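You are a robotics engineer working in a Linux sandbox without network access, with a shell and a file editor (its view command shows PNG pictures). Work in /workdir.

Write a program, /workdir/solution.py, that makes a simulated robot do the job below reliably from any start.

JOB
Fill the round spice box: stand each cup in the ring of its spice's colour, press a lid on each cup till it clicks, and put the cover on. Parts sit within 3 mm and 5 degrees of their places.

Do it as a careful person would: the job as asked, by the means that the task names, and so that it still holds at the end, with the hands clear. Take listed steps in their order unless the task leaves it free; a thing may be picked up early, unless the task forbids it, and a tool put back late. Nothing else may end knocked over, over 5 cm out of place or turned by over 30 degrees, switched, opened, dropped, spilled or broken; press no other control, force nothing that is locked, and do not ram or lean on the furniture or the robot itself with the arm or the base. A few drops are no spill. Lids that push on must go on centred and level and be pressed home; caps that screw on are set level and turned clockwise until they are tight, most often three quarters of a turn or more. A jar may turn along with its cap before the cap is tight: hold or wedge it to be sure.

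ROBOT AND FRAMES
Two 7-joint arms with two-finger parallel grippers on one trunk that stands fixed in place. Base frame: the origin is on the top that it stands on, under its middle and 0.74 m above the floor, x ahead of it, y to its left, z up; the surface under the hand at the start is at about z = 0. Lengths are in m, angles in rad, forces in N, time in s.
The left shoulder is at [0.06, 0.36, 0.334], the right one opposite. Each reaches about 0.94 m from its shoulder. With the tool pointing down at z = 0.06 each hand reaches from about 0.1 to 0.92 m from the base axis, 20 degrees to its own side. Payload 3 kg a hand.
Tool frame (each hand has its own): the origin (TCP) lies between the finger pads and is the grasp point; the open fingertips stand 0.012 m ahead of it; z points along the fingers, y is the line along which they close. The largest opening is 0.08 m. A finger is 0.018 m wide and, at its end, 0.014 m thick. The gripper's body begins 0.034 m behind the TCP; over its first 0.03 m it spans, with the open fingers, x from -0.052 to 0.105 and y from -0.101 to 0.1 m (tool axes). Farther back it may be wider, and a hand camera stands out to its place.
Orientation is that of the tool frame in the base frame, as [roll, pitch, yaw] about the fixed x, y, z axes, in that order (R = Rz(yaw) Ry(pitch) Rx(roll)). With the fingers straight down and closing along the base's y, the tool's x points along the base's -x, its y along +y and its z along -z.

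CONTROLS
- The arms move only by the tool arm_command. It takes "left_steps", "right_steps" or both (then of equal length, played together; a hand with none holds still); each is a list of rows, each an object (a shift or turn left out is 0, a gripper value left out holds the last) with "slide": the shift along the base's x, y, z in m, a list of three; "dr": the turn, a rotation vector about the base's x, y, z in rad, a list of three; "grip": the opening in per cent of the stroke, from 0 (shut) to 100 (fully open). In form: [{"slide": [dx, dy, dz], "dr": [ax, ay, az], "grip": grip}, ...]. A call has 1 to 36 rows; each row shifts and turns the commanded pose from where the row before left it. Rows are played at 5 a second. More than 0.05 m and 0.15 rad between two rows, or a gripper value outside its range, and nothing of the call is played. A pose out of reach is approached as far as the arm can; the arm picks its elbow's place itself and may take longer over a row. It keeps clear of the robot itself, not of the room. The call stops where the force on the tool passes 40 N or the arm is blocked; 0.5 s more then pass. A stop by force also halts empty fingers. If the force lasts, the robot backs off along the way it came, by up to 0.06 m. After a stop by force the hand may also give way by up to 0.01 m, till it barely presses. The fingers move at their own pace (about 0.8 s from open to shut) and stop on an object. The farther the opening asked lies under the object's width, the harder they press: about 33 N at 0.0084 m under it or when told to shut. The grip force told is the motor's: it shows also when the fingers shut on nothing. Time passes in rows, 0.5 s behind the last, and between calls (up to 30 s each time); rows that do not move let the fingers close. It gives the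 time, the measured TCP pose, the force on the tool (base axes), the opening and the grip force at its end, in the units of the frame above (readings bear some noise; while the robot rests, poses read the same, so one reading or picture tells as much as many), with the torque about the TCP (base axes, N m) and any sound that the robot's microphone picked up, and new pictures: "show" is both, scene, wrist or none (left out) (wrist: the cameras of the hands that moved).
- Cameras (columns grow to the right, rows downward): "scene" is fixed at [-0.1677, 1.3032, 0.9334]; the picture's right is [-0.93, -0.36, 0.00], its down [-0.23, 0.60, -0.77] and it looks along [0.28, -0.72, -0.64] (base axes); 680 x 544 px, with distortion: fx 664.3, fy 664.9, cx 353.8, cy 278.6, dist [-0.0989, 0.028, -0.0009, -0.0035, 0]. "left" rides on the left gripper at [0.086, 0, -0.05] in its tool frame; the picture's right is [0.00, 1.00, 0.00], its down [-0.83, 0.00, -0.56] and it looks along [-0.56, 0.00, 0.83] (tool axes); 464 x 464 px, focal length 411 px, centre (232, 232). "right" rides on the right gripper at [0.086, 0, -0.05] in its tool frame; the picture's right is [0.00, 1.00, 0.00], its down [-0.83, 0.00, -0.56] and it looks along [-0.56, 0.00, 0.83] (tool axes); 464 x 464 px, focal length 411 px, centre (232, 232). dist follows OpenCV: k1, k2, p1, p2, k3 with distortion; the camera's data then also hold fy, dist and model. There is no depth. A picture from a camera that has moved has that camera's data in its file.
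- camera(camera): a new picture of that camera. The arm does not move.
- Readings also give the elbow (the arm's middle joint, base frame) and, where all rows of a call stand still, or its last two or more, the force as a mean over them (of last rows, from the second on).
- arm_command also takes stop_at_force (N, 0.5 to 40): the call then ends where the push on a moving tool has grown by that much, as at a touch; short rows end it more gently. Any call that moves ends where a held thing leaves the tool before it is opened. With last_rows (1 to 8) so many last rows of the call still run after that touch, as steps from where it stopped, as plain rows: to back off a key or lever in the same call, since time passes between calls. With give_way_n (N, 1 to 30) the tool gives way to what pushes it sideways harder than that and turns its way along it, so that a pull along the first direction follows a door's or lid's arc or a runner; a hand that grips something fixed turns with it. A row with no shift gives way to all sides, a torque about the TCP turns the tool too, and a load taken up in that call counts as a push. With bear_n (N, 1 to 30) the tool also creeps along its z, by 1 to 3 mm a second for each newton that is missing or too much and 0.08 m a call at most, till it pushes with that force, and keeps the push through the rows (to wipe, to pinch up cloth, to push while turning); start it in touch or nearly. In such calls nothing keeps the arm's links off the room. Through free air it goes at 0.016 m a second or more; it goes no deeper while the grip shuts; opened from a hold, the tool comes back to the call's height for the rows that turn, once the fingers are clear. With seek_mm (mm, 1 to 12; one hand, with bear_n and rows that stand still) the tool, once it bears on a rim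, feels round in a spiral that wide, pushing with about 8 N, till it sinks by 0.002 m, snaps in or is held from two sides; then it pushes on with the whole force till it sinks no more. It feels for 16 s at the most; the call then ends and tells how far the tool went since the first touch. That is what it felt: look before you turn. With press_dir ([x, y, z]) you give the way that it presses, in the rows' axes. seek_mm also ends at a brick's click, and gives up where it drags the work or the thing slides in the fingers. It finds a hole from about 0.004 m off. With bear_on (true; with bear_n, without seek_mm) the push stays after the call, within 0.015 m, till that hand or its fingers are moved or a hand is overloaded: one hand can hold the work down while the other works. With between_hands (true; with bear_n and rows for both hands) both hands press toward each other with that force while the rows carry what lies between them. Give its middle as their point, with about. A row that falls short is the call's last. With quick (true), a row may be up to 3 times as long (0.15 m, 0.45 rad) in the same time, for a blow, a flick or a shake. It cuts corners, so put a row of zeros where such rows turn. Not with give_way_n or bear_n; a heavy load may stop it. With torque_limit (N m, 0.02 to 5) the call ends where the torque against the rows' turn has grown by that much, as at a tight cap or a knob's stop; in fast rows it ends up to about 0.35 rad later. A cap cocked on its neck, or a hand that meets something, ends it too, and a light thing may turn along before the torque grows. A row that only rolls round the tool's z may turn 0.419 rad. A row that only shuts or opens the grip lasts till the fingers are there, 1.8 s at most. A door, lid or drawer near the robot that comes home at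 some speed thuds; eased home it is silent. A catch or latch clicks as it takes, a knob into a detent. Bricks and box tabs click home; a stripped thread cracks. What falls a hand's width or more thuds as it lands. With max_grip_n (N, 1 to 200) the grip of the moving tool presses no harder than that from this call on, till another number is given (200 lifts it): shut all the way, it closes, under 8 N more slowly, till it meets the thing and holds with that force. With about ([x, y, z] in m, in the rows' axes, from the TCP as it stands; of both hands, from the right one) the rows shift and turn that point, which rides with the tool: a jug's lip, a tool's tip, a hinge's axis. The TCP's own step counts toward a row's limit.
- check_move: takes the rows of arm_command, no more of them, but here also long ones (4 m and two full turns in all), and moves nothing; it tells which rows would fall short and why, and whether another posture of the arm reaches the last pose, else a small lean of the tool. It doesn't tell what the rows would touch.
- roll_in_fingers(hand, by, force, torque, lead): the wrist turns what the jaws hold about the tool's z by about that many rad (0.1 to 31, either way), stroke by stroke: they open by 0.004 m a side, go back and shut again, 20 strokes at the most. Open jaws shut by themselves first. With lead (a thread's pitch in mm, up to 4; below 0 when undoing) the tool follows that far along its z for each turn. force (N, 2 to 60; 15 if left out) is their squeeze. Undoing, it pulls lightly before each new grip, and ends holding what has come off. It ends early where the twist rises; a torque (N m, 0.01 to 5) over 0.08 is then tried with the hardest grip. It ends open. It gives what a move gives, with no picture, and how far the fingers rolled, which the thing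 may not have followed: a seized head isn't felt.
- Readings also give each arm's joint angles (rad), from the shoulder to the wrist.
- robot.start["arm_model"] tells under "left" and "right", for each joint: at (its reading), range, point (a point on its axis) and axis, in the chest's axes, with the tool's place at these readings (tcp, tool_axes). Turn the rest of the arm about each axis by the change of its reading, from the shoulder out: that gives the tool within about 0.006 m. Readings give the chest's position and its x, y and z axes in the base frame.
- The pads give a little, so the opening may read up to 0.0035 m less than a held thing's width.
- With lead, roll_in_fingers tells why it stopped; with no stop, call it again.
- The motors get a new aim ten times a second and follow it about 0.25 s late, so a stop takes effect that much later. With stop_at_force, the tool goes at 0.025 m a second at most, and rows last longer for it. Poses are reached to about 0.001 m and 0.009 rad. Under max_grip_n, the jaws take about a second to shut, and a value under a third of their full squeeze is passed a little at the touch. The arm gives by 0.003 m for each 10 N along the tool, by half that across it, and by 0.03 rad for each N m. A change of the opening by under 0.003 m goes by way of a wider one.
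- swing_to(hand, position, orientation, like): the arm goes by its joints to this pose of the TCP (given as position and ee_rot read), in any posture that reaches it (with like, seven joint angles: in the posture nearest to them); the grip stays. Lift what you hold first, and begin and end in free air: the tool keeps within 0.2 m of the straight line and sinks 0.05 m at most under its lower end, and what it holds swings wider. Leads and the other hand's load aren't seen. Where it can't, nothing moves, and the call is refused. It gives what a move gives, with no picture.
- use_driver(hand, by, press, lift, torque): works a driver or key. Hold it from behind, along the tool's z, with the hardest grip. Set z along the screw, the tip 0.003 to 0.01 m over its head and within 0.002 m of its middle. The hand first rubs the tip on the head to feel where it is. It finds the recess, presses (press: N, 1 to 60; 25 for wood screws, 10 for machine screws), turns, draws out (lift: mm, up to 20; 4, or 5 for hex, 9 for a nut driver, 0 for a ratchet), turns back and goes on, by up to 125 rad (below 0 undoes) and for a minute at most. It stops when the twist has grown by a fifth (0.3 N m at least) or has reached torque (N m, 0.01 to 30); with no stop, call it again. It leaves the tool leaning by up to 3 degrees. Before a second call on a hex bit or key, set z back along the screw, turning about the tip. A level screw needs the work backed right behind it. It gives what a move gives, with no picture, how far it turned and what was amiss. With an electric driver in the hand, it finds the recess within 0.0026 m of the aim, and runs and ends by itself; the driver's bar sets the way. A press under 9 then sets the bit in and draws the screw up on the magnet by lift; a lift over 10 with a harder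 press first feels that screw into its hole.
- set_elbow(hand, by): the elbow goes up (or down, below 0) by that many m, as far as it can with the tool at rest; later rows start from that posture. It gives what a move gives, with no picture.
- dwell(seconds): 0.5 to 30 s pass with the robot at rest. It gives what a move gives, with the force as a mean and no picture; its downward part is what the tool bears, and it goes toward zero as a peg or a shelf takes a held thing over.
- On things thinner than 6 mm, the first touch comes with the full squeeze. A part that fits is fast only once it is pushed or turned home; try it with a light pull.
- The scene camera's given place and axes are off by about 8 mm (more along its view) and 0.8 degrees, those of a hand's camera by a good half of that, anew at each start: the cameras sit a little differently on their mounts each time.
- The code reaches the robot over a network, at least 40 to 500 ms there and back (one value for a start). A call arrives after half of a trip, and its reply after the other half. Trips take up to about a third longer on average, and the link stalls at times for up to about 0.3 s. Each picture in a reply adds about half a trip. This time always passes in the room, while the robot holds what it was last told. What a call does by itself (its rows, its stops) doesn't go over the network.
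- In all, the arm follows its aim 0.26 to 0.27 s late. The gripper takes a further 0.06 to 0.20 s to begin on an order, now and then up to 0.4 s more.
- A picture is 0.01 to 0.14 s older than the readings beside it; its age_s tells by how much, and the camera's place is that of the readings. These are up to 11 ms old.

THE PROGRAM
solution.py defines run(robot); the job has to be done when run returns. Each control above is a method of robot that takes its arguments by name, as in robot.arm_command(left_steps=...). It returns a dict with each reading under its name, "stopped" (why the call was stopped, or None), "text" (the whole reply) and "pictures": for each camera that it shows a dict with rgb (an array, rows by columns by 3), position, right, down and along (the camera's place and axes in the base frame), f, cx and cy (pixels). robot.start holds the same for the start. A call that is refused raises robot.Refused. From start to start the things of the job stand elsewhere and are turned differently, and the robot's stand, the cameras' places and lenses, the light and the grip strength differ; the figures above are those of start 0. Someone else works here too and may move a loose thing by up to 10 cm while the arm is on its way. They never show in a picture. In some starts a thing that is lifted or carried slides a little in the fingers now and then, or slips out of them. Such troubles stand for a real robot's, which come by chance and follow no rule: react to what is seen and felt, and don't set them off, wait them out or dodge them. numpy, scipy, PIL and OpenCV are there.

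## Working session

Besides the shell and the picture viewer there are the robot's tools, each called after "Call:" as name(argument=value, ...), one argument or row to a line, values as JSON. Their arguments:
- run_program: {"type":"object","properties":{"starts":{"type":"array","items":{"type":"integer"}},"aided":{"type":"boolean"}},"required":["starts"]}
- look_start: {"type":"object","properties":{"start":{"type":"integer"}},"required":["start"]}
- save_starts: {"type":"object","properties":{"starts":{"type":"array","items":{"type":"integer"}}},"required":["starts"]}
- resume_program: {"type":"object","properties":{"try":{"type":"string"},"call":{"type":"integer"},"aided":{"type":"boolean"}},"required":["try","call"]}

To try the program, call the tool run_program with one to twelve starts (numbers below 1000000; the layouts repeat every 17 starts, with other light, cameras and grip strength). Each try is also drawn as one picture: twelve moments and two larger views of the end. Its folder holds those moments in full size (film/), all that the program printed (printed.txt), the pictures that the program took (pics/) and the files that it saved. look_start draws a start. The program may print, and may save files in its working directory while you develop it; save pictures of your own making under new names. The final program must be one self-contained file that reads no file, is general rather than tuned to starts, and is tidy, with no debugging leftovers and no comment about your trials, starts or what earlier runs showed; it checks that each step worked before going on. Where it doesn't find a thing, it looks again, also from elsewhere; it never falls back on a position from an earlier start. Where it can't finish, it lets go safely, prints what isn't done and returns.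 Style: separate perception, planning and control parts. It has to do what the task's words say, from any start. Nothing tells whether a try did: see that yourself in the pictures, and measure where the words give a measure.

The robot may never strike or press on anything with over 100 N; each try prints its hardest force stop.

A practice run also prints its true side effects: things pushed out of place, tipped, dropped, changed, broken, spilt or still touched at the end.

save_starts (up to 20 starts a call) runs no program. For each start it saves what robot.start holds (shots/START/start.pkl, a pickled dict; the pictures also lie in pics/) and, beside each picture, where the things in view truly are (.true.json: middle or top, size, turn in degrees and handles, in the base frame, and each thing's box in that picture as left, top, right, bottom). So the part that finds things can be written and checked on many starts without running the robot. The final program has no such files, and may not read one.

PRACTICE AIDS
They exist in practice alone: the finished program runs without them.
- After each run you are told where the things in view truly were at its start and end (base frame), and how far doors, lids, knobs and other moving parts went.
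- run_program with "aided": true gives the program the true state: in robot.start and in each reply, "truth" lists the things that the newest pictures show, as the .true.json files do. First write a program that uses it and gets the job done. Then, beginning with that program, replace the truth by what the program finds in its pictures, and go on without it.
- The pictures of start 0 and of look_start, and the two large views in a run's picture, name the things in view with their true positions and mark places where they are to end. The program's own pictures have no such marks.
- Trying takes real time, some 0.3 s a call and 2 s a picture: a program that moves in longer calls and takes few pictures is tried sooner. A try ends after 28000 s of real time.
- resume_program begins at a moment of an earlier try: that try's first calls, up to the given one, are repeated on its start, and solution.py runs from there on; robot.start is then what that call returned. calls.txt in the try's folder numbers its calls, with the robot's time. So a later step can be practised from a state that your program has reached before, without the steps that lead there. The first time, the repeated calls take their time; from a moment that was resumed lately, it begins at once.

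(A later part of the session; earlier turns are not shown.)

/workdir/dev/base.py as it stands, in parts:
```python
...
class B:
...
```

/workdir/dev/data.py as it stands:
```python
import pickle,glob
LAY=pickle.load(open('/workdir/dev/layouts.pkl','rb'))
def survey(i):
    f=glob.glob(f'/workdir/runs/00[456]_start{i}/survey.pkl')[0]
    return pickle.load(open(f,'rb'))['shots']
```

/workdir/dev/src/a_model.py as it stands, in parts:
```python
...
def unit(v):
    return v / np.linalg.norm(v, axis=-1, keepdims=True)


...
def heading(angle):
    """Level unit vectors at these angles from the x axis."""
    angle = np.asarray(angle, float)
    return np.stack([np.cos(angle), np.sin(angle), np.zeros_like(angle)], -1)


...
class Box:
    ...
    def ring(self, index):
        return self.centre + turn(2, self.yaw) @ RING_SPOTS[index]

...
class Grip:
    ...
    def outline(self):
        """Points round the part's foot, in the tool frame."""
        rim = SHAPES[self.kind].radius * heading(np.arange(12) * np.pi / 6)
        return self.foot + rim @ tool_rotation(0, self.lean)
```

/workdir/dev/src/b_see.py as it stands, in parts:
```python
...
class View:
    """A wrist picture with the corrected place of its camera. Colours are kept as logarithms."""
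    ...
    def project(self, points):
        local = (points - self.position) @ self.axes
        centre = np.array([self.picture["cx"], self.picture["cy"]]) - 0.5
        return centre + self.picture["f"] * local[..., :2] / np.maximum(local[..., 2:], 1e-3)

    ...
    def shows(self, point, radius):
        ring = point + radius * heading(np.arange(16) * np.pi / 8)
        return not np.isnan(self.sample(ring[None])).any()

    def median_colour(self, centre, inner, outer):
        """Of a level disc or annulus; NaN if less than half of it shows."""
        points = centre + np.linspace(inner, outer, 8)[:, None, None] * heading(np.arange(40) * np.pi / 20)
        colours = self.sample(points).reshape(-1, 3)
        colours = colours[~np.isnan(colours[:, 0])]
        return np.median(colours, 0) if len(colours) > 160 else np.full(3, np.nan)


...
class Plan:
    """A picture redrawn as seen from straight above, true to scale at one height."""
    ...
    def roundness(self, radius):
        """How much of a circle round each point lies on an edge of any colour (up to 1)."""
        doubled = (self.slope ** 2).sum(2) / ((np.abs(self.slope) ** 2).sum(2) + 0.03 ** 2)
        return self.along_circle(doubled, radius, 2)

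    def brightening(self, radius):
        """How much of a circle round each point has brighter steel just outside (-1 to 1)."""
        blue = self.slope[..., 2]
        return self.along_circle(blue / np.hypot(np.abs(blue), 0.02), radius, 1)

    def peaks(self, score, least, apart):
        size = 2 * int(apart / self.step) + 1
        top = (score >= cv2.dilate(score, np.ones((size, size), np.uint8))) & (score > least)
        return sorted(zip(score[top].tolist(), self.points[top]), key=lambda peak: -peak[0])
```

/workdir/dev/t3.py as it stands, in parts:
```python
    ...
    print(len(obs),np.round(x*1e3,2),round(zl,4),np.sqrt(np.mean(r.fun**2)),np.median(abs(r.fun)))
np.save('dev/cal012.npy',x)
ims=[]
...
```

```bash
cd /workdir; cat > dev/tp3.py <<'EOF'
import pickle,numpy as np,collections
np.set_printoptions(precision=2,suppress=True,linewidth=200)
out=pickle.load(open('dev/cand.pkl','rb'))
def f(c): return np.array([c[0]-c[1],c[2]-c[1],c[1]])
D=collections.defaultdict(list)
for o in out:
    if o['kind']=='cup' and o['shows'] and o['s']>0.42: D[o['name']].append(np.r_[f(o['inner']-o['out']),f(o['out'])])
for n in sorted(D):
    A=np.array(D[n]); print(f'{n:24s}',len(A),np.nanmedian(A,0),np.nanmin(A,0),np.nanmax(A,0))
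for o in out:
    if o['kind']=='lid' and o['shows'] and o['name']=='cup lid' and o['s']<0.8: print(o['i'],round(o['s'],2),o['p'],o['inner'],o['ring'])
EOF
python3 dev/tp3.py
```

```text
box cover                10 [-0.09  0.1  -0.67  0.18 -0.27  4.41] [-0.11  0.08 -0.78  0.13 -0.34  4.14] [-0.07  0.13 -0.56  0.2  -0.21  4.69]
cardamom cup             48 [-0.33 -0.33  0.16  0.21 -0.35  4.5 ] [-0.35 -0.38 -0.02  0.16 -0.47  3.91] [-0.3  -0.29  0.29  0.28 -0.29  4.85]
chilli cup               43 [ 0.77  0.13 -0.44  0.22 -0.36  4.39] [ 0.75  0.05 -0.6   0.16 -0.47  3.91] [ 0.81  0.16 -0.21  0.29 -0.28  4.78]
cinnamon cup             30 [ 0.25 -0.   -0.28  0.21 -0.35  4.28] [ 0.24 -0.03 -0.33  0.17 -0.47  3.91] [ 0.26  0.02 -0.12  0.28 -0.29  4.71]
coriander cup            38 [-0.03 -0.08  0.28  0.21 -0.36  4.41] [-0.05 -0.15  0.1   0.17 -0.46  3.97] [-0.02 -0.04  0.45  0.27 -0.28  4.78]
cup lid                  223 [-0.1   0.18 -0.24  0.22 -0.36  4.46] [-0.22  0.11 -0.58  0.15 -0.46  3.96] [-0.06  0.29  0.55  0.29 -0.27  5.02]
narrow sleeve            12 [ 0.    0.02 -1.15  0.19 -0.34  4.18] [-0.08 -0.07 -1.61  0.16 -0.38  3.89] [ 0.05  0.15 -0.26  0.24 -0.31  4.55]
near cardamom cup        5 [ 0.03 -0.07 -0.84  0.2  -0.42  4.61] [-0.02 -0.09 -0.94  0.18 -0.43  4.57] [ 0.05 -0.03 -0.57  0.22 -0.36  4.81]
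near chilli cup          3 [-0.04 -0.07 -0.73  0.27 -0.32  4.49] [-0.05 -0.09 -0.76  0.24 -0.4   4.46] [-0.03 -0.06 -0.68  0.28 -0.31  4.49]
near cinnamon cup        2 [ 0.12 -0.05 -0.5   0.19 -0.36  4.48] [ 0.   -0.08 -0.73  0.18 -0.39  4.43] [ 0.24 -0.01 -0.26  0.2  -0.33  4.52]
near coriander cup       9 [-0.02 -0.04 -0.49  0.21 -0.38  4.37] [-0.05 -0.08 -0.89  0.16 -0.46  4.01] [ 0.02  0.01  0.14  0.27 -0.3   4.77]
near cup lid             135 [-0.11  0.18 -0.27  0.21 -0.35  4.45] [-0.15 -0.1  -0.82  0.15 -0.47  3.95] [ 0.02  0.26  0.06  0.29 -0.28  5.  ]
near leaflet             2 [ 0.05 -0.05 -0.69  0.02 -0.08  5.05] [ 0.04 -0.06 -0.87 -0.01 -0.09  4.9 ] [ 0.07 -0.03 -0.52  0.05 -0.07  5.2 ]
near narrow sleeve       11 [ 0.02 -0.05 -0.41  0.2  -0.35  4.15] [-0.02 -0.1  -0.83  0.17 -0.4   3.99] [ 0.04  0.09 -0.22  0.26 -0.31  4.51]
near pepper cup          4 [ 0.02 -0.09 -0.64  0.18 -0.32  4.59] [-0.1  -0.11 -0.95  0.16 -0.46  4.18] [ 0.04  0.14  0.04  0.27 -0.27  4.69]
near round spice box     392 [ 0.12 -0.2  -0.07  0.08 -0.22  4.31] [-0.27 -1.95 -1.02 -0.02 -0.45  3.84] [ 1.15  0.38  0.85  0.21 -0.1   4.87]
near salt cup            7 [ 0.01 -0.09 -0.86  0.2  -0.35  4.62] [ 0.   -0.1  -1.1   0.17 -0.4   4.5 ] [ 0.03 -0.07 -0.67  0.22 -0.29  4.81]
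near steel post          8 [ 0.07 -0.06 -0.07  0.25 -0.31  4.27] [-0.   -0.08 -0.25  0.22 -0.34  3.95] [ 0.1   0.14  0.26  0.28 -0.27  4.58]
near turmeric cup        7 [ 0.   -0.05 -0.8   0.2  -0.39  4.65] [-0.01 -0.08 -1.2   0.18 -0.43  4.6 ] [ 0.03 -0.02 -0.67  0.23 -0.36  4.94]
none                     399 [ 0.04 -0.05  0.08  0.04 -0.16  4.55] [-0.34 -0.55 -1.62 -0.47 -0.48  3.02] [0.55 0.22 0.87 0.32 0.04 5.46]
pepper cup               47 [-0.14  0.26 -0.71  0.21 -0.34  4.37] [-0.15  0.23 -0.86  0.14 -0.46  3.97] [-0.11  0.29 -0.49  0.27 -0.26  4.81]
round spice box          42 [-0.1   0.25  0.63  0.12 -0.34  4.16] [-0.14  0.15  0.4   0.06 -0.48  3.87] [-0.05  0.32  0.93  0.18 -0.24  4.69]
salt cup                 47 [-0.18  0.24  0.79  0.21 -0.36  4.44] [-0.19  0.23  0.65  0.16 -0.47  3.98] [-0.17  0.27  0.98  0.28 -0.29  4.9 ]
steel post               1 [ 0.08 -0.06 -0.18  0.28 -0.35  4.41] [ 0.08 -0.06 -0.18  0.28 -0.35  4.41] [ 0.08 -0.06 -0.18  0.28 -0.35  4.41]
turmeric cup             47 [ 0.12 -0.91  0.4   0.22 -0.35  4.52] [ 0.07 -0.96  0.3   0.16 -0.46  3.99] [ 0.17 -0.82  0.52  0.29 -0.27  4.9 ]
0 0.2 [0.2  0.69 0.01] [4.55 4.32 3.98] [4.56 4.32 4.  ]
1 0.78 [0.12 0.08 0.01] [4.06 4.03 3.93] [4.48 4.46 4.28]
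1 0.75 [0.24 0.36 0.01] [4.08 4.02 3.89] [4.35 4.33 4.14]
1 0.59 [ 0.21 -0.21  0.01] [4.95 4.86 4.77] [4.88 4.82 4.6 ]
1 0.72 [ 0.21 -0.21  0.01] [4.53 4.41 4.23] [4.72 4.66 4.44]
1 0.68 [ 0.2  -0.21  0.01] [4.42 4.31 4.15] [4.74 4.67 4.43]
9 0.2 [ 0.49 -0.01  0.01] [4.72 4.55 4.22] [4.81 4.62 4.3 ]
11 0.27 [0.21 0.41 0.01] [4.19 4.   3.71] [4.42 4.2  3.86]
14 0.22 [0.42 0.68 0.01] [4.29 4.12 3.76] [4.33 4.13 3.81]
15 0.7 [0.16 0.25 0.01] [4.16 4.03 3.83] [4.76 4.7  4.53]
```

```bash
cd /workdir; cat > dev/tp4.py <<'EOF'
import pickle,cv2,numpy as np
S=pickle.load(open('runs/012_start2/shots.pkl','rb'))
def crop(tag,x0,y0,w=240,h=200,k=0):
    im=[s for s in S if s['tag']==tag][k]['pic']['rgb'][y0:y0+h,x0:x0+w,::-1]
    return cv2.resize(im,(720,600),interpolation=cv2.INTER_CUBIC)
cv2.imwrite('dev/a.png',np.vstack([np.hstack([crop('precup',115,130),crop('prelid',115,140)]),np.hstack([crop('placed',20,110),crop('lid lifted',110,264)])]))
EOF
python3 dev/tp4.py
```

```text
(no output)
```

View /workdir/dev/a.png

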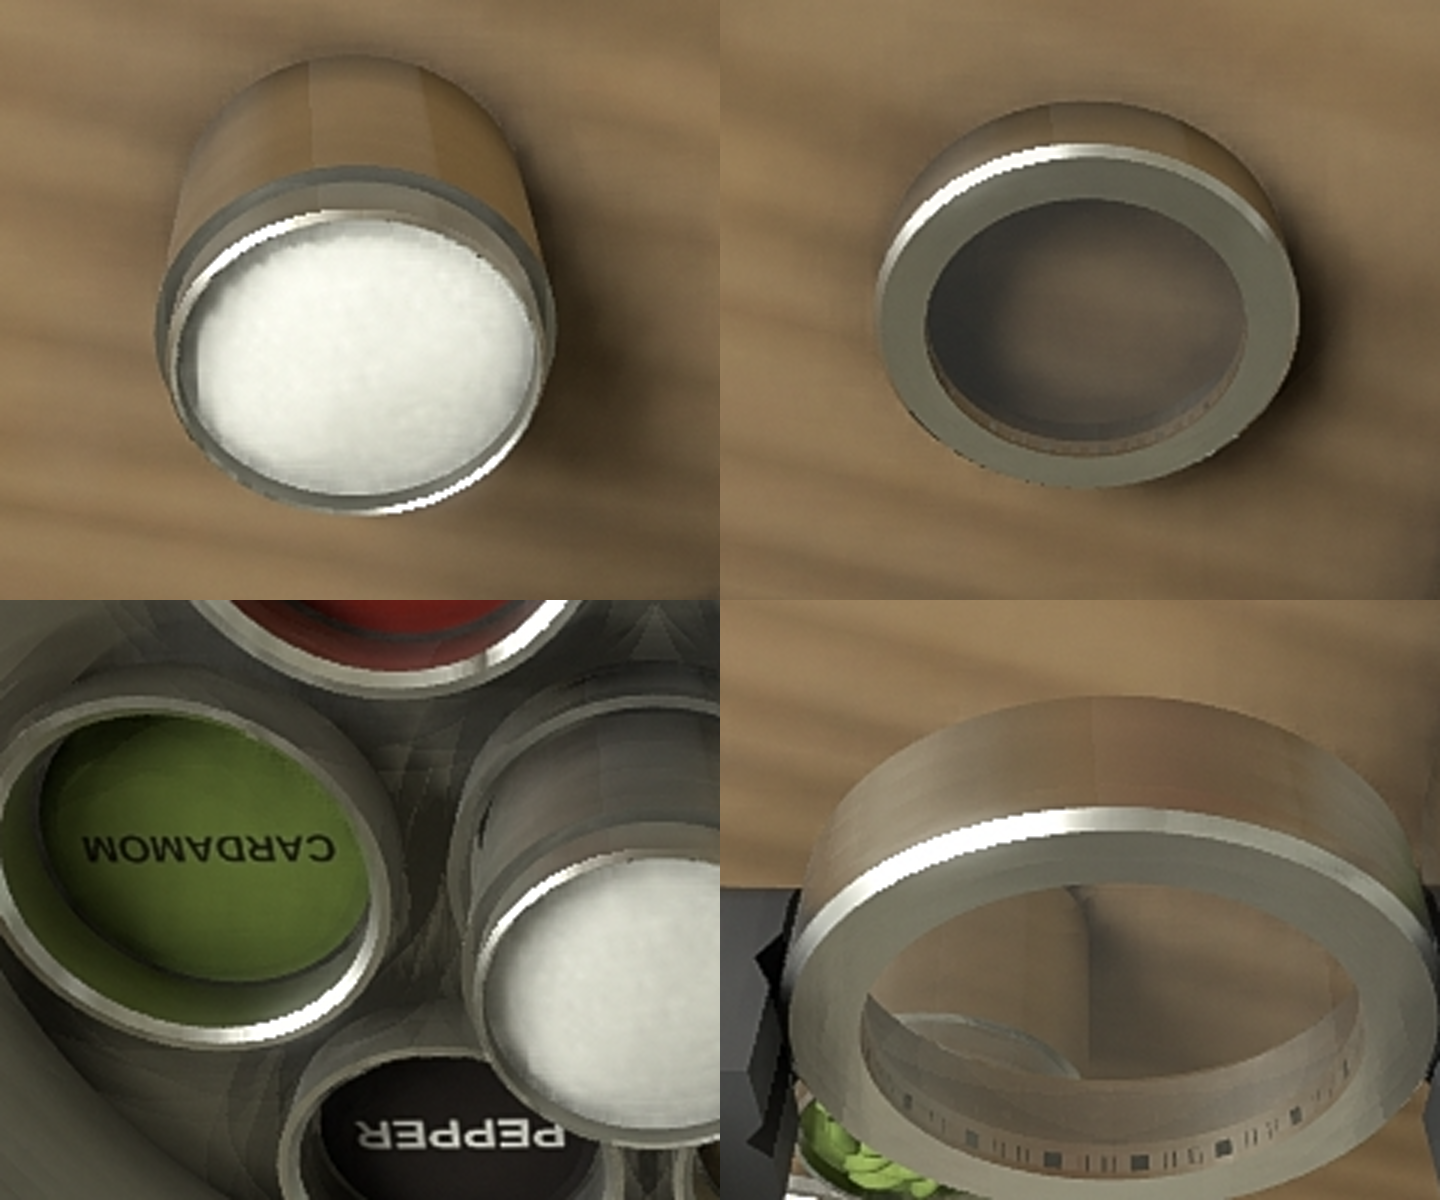

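```bash
cd /workdir; cat > dev/tp5.py <<'EOF'
import sys,time,pickle; sys.path.insert(0,'dev')
for f in ('a_model','b_see'): exec(open(f'dev/src/{f}.py').read())
from data import *
np.set_printoptions(precision=2,suppress=True,linewidth=200)
def tint(c): return np.stack([c[...,0]-c[...,1],c[...,2]-c[...,1],c[...,1]],-1)
# label colours
A=[]
for i in range(17):
    b=[t for t in LAY[i] if t['name']=='round spice box'][0]
    for s in survey(i):
        v=View(s['hand'],s['pic'],0.08,np.zeros(6)); c=np.r_[b['centre'][:2],0.006]
        if not v.shows(c,0.1): continue
        bx=Box(c,np.radians(b['yaw']))
        C=np.array([tint(v.median_colour(bx.ring(k),0.004,0.015)) for k in range(7)]); A.append(C-tint(v.median_colour(c*[1,1,0],0.125,0.14)))
A=np.array(A); print(len(A)); print(np.median(A,0)); print(A.std(0)); B=A-A.mean(1,keepdims=True); print(np.median(B,0)); print(B.std(0))
ims=[]
for i,k in ((1,0),(1,3),(0,5),(0,6),(5,7),(12,5),(4,2),(9,7)):
    s=survey(i)[k]; v=View(s['hand'],s['pic'],0.08,np.zeros(6))
    T=tint(cv2.GaussianBlur(np.nan_to_num(v.colour),(0,0),1.5)); 
    w=np.median(T[100:300,100:360].reshape(-1,3),0)
    d=T-w
    ims.append(np.vstack([s['pic']['rgb'][::4*1//4,:,::-1],np.dstack([128+d[...,1]*600,128+0*d[...,0],128+d[...,0]*1200]).clip(0,255).astype(np.uint8)]))
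cv2.imwrite('dev/a.png',cv2.resize(np.vstack([np.hstack(ims[:4]),np.hstack(ims[4:])]),None,fx=.75,fy=.75))
EOF
python3 dev/tp5.py
```

```text
42
[[-0.18  0.25  0.46]
 [-0.31 -0.37 -0.07]
 [-0.12  0.23 -0.83]
 [-0.05 -0.04  0.16]
 [ 0.28 -0.08 -0.55]
 [ 0.12 -1.06  0.09]
 [ 0.79  0.05 -0.81]]
[[0.   0.01 0.09]
 [0.01 0.07 0.12]
 [0.02 0.02 0.14]
 [0.01 0.01 0.08]
 [0.03 0.08 0.09]
 [0.01 0.26 0.09]
 [0.13 0.08 0.16]]
[[-0.26  0.4   0.7 ]
 [-0.39 -0.22  0.17]
 [-0.19  0.36 -0.61]
 [-0.13  0.11  0.39]
 [ 0.21  0.06 -0.34]
 [ 0.04 -0.9   0.31]
 [ 0.71  0.21 -0.59]]
[[0.03 0.07 0.05]
 [0.03 0.03 0.07]
 [0.02 0.05 0.09]
 [0.02 0.06 0.05]
 [0.02 0.02 0.04]
 [0.02 0.19 0.06]
 [0.1  0.03 0.09]]
```

View /workdir/dev/a.png

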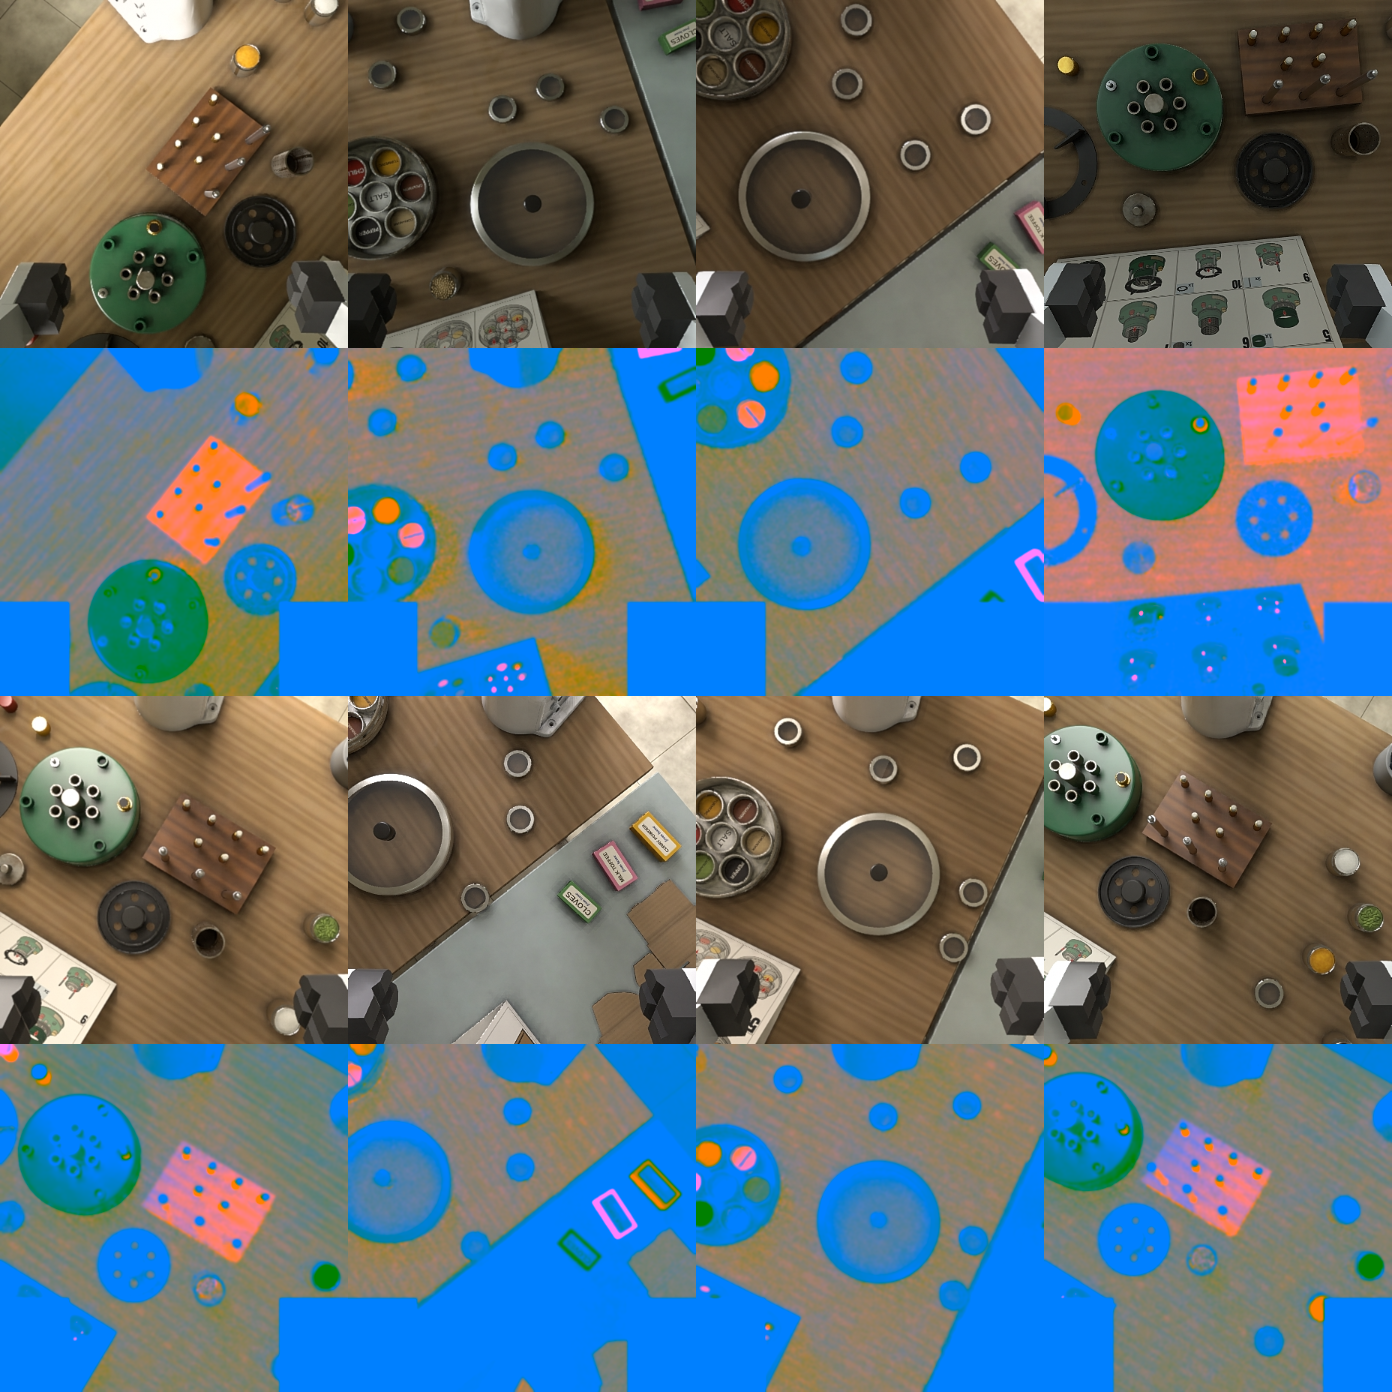

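```bash
cd /workdir; cat >> dev/src/b_see.py <<'EOF'


def edges_across(view, points, tangents, reach):
    """The picture's edges within some pixels of model points, across the model's outline.

    Gives the points' pixels, the unit normals there, and for each step along a normal an
    edge's exact offset and its weight (0 where there is no edge).
    """
    pixels = view.project(points)
    along = unit(view.project(points + 1e-4 * tangents) - pixels + 1e-12)
    normals = along[:, ::-1] * [1, -1]
    offsets = np.arange(-reach - 1.5, reach + 1.6, 0.5)
    spots = pixels[:, None] + offsets[:, None] * normals[:, None]
    profile = np.mean([cv2.remap(view.colour, np.float32(spots + side * along[:, None]).clip(-9, 9999), None,
                                 cv2.INTER_LINEAR, borderValue=(np.nan,) * 3) for side in (-1.5, 0, 1.5)], 0)
    slope = np.linalg.norm(ndimage.gaussian_filter1d(profile, 1.0, axis=1, order=1), axis=2)[:, 2:-2] * 2
    before, here, after = slope[:, :-2], slope[:, 1:-1], slope[:, 2:]
    is_edge = (here > before) & (here >= after)
    exact = offsets[3:-3] + 0.25 * (before - after) / np.where(is_edge, before - 2 * here + after, 1)
    weight = here ** 2 / (here ** 2 + 0.06 ** 2)
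    seen = ~np.isnan(slope).any(1)
    return pixels, normals, np.where(is_edge, exact, 0), np.where(is_edge & seen[:, None], weight, 0), seen
EOF
cat > dev/tp6.py <<'EOF'
import sys,time,pickle; sys.path.insert(0,'dev')
for f in ('a_model','b_see'): exec(open(f'dev/src/{f}.py').read())
S=pickle.load(open('runs/012_start2/shots.pkl','rb')); cal=np.load('dev/cal012.npy')
V={}
for s in S: V.setdefault(s['tag'],[]).append(View('right',s['pic'],0.08 if 'pre' in s['tag'] or s['tag'] in('box','done') else 0.05,cal))
def rz(items,rs,zs):
    out=np.zeros((3,len(zs),len(rs)))
    ang=np.arange(90)*np.pi/45; H=heading(ang); T=heading(ang+np.pi/2)
    for v,c in items:
        toward=unit((v.position-c)*[1,1,0]); side=H@toward
        for iz,z in enumerate(zs):
            P=(c+rs[:,None,None]*H+z*UP).reshape(-1,3)
            _,_,e,w,seen=edges_across(v,P,np.tile(T,(len(rs),1)),2)
            sc=(w*np.exp(-e**2/2/.45**2)).max(1).reshape(len(rs),-1)
            out[0,iz]+=sc[:,side>0].mean(1); out[1,iz]+=sc[:,side<0].mean(1); out[2,iz]+=sc.mean(1)
    return out/len(items)
def show(o,rs,zs,name):
    ims=[]
    for k in range(3):
        im=cv2.applyColorMap((o[k][::-1]*300).clip(0,255).astype(np.uint8),cv2.COLORMAP_INFERNO); im=cv2.resize(im,(480,330),interpolation=cv2.INTER_NEAREST); ims.append(im)
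        pk=(o[k]>=ndimage.maximum_filter(o[k],(5,5)))&(o[k]>0.3)
        L=sorted([(round(float(o[k][i,j]),2),round(float(rs[j])*1e3,1),round(float(zs[i])*1e3,1)) for i,j in zip(*np.nonzero(pk))],reverse=True)[:8]
        print(name,['near','far','all'][k],L)
    return np.hstack(ims)
def centre(v,c,z,f):
    P=Plan(v,np.r_[c[:2],z],0.04,0.0003); p=P.peaks(f(P),0.05,0.02)[0]; print('c',np.round(p[1],4),round(p[0],2)); return p[1]*[1,1,0]
rows=[]
c=centre(V['prelid'][0],[0.355,-0.229],0.012,lambda P:P.brightening(0.018))
rs=np.arange(0.015,0.027,0.0001); zs=np.arange(-0.002,0.016,0.0002); rows.append(show(rz([(V['prelid'][0],c)],rs,zs),rs,zs,'lid'))
c=centre(V['precup'][0],[0.377,-0.319],0.04,lambda P:P.roundness(0.022))
rs=np.arange(0.018,0.026,0.0001); zs=np.arange(0.026,0.044,0.0002); rows.append(show(rz([(V['precup'][0],c)],rs,zs),rs,zs,'cup'))
it=[]
for k in range(7):
    c0=Box(np.array([0.367,-0.062,0]),np.radians(-86)).ring(k); c=centre(V['box'][0],c0,0.016,lambda P:P.roundness(0.025)+P.roundness(0.028))
    it+=[(v,c) for v in V['box'][2:5]+V['box'][6:]]
rs=np.arange(0.021,0.031,0.0001); zs=np.arange(0.002,0.02,0.0004); rows.append(show(rz(it,rs,zs),rs,zs,'ring'))
rs=np.arange(0.098,0.110,0.0001); zs=np.arange(0.02,0.04,0.0004); rows.append(show(rz([(v,it[0][1]) for v in V['box']],rs,zs),rs,zs,'box'))
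cv2.imwrite('dev/a.png',np.vstack(rows))
EOF
python3 dev/tp6.py
```

```text
c [ 0.355  -0.2293  0.012 ] 0.69
lid near [(0.58, 24.6, 12.0), (0.55, 25.5, 13.6), (0.54, 18.3, 13.0), (0.51, 26.0, 14.6), (0.51, 24.7, 1.8), (0.51, 19.4, 14.6), (0.5, 25.8, 4.0), (0.48, 25.0, 3.8)]
lid far [(0.66, 18.3, 14.4), (0.62, 19.6, 10.0), (0.59, 17.4, 15.4), (0.56, 26.1, 11.6), (0.56, 18.1, 11.6), (0.55, 19.6, 13.0), (0.53, 24.2, 13.8), (0.51, 18.7, 13.0)]
lid all [(0.51, 18.5, 14.0), (0.48, 17.8, 12.0), (0.45, 24.9, 12.8), (0.4, 25.8, 12.0), (0.4, 24.2, 13.8), (0.39, 25.5, 13.6), (0.39, 25.0, 3.6), (0.39, 23.8, 14.2)]
c [ 0.374  -0.3202  0.04  ] 0.83
cup near [(0.63, 21.8, 39.4), (0.62, 19.7, 43.8), (0.6, 20.9, 37.8), (0.56, 23.6, 39.2), (0.52, 22.1, 36.2), (0.51, 22.8, 37.8), (0.49, 18.5, 41.6), (0.46, 21.6, 35.2)]
cup far [(0.64, 21.9, 43.8), (0.64, 21.0, 41.2), (0.59, 22.6, 39.4), (0.58, 19.5, 42.8), (0.53, 23.8, 38.0), (0.53, 18.7, 43.8), (0.51, 22.7, 42.0), (0.51, 21.5, 43.2)]
cup all [(0.52, 21.9, 39.8), (0.51, 19.4, 43.0), (0.47, 23.6, 39.2), (0.47, 21.9, 43.8), (0.46, 21.0, 43.8), (0.44, 21.0, 41.2), (0.44, 19.8, 43.8), (0.43, 22.9, 41.8)]
c [ 0.3667 -0.062   0.016 ] 1.88
c [ 0.3712 -0.1257  0.016 ] 1.94
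c [ 0.4241 -0.09    0.016 ] 1.94
c [ 0.4196 -0.0265  0.016 ] 1.89
c [0.3625 0.0014 0.016 ] 1.9
c [ 0.3096 -0.0343  0.016 ] 1.87
c [ 0.3141 -0.0978  0.016 ] 1.94
ring near [(0.71, 27.8, 17.2), (0.63, 24.6, 15.6), (0.52, 27.7, 5.2), (0.49, 26.3, 17.6), (0.45, 23.3, 6.8), (0.41, 23.1, 11.2), (0.38, 29.8, 12.8), (0.38, 24.9, 10.8)]
ring far [(0.74, 28.0, 17.2), (0.74, 24.8, 15.6), (0.68, 23.6, 5.2), (0.64, 24.9, 5.2), (0.61, 26.4, 17.2), (0.44, 21.2, 5.2), (0.35, 29.4, 10.0), (0.33, 30.7, 7.6)]
ring all [(0.7, 27.9, 17.2), (0.67, 24.7, 15.6), (0.56, 23.4, 5.6), (0.54, 26.2, 17.6), (0.47, 24.9, 5.2), (0.4, 27.3, 15.6), (0.4, 22.9, 10.0), (0.39, 21.0, 5.6)]
box near [(0.62, 101.8, 35.6), (0.58, 107.0, 28.0), (0.52, 102.6, 36.8), (0.51, 104.1, 34.0), (0.47, 101.9, 39.6), (0.45, 105.5, 26.8), (0.45, 104.5, 29.2), (0.45, 104.0, 30.4)]
box far [(0.65, 101.9, 35.2), (0.55, 103.4, 35.6), (0.47, 104.3, 32.4), (0.46, 106.0, 32.4), (0.46, 104.7, 32.0), (0.46, 103.6, 33.2), (0.42, 106.8, 29.6), (0.4, 99.9, 39.6)]
box all [(0.63, 101.9, 35.2), (0.49, 104.0, 34.8), (0.49, 102.7, 36.4), (0.47, 104.4, 32.4), (0.46, 107.0, 28.0), (0.39, 105.8, 32.4), (0.39, 100.4, 38.8), (0.35, 106.0, 25.6)]
```

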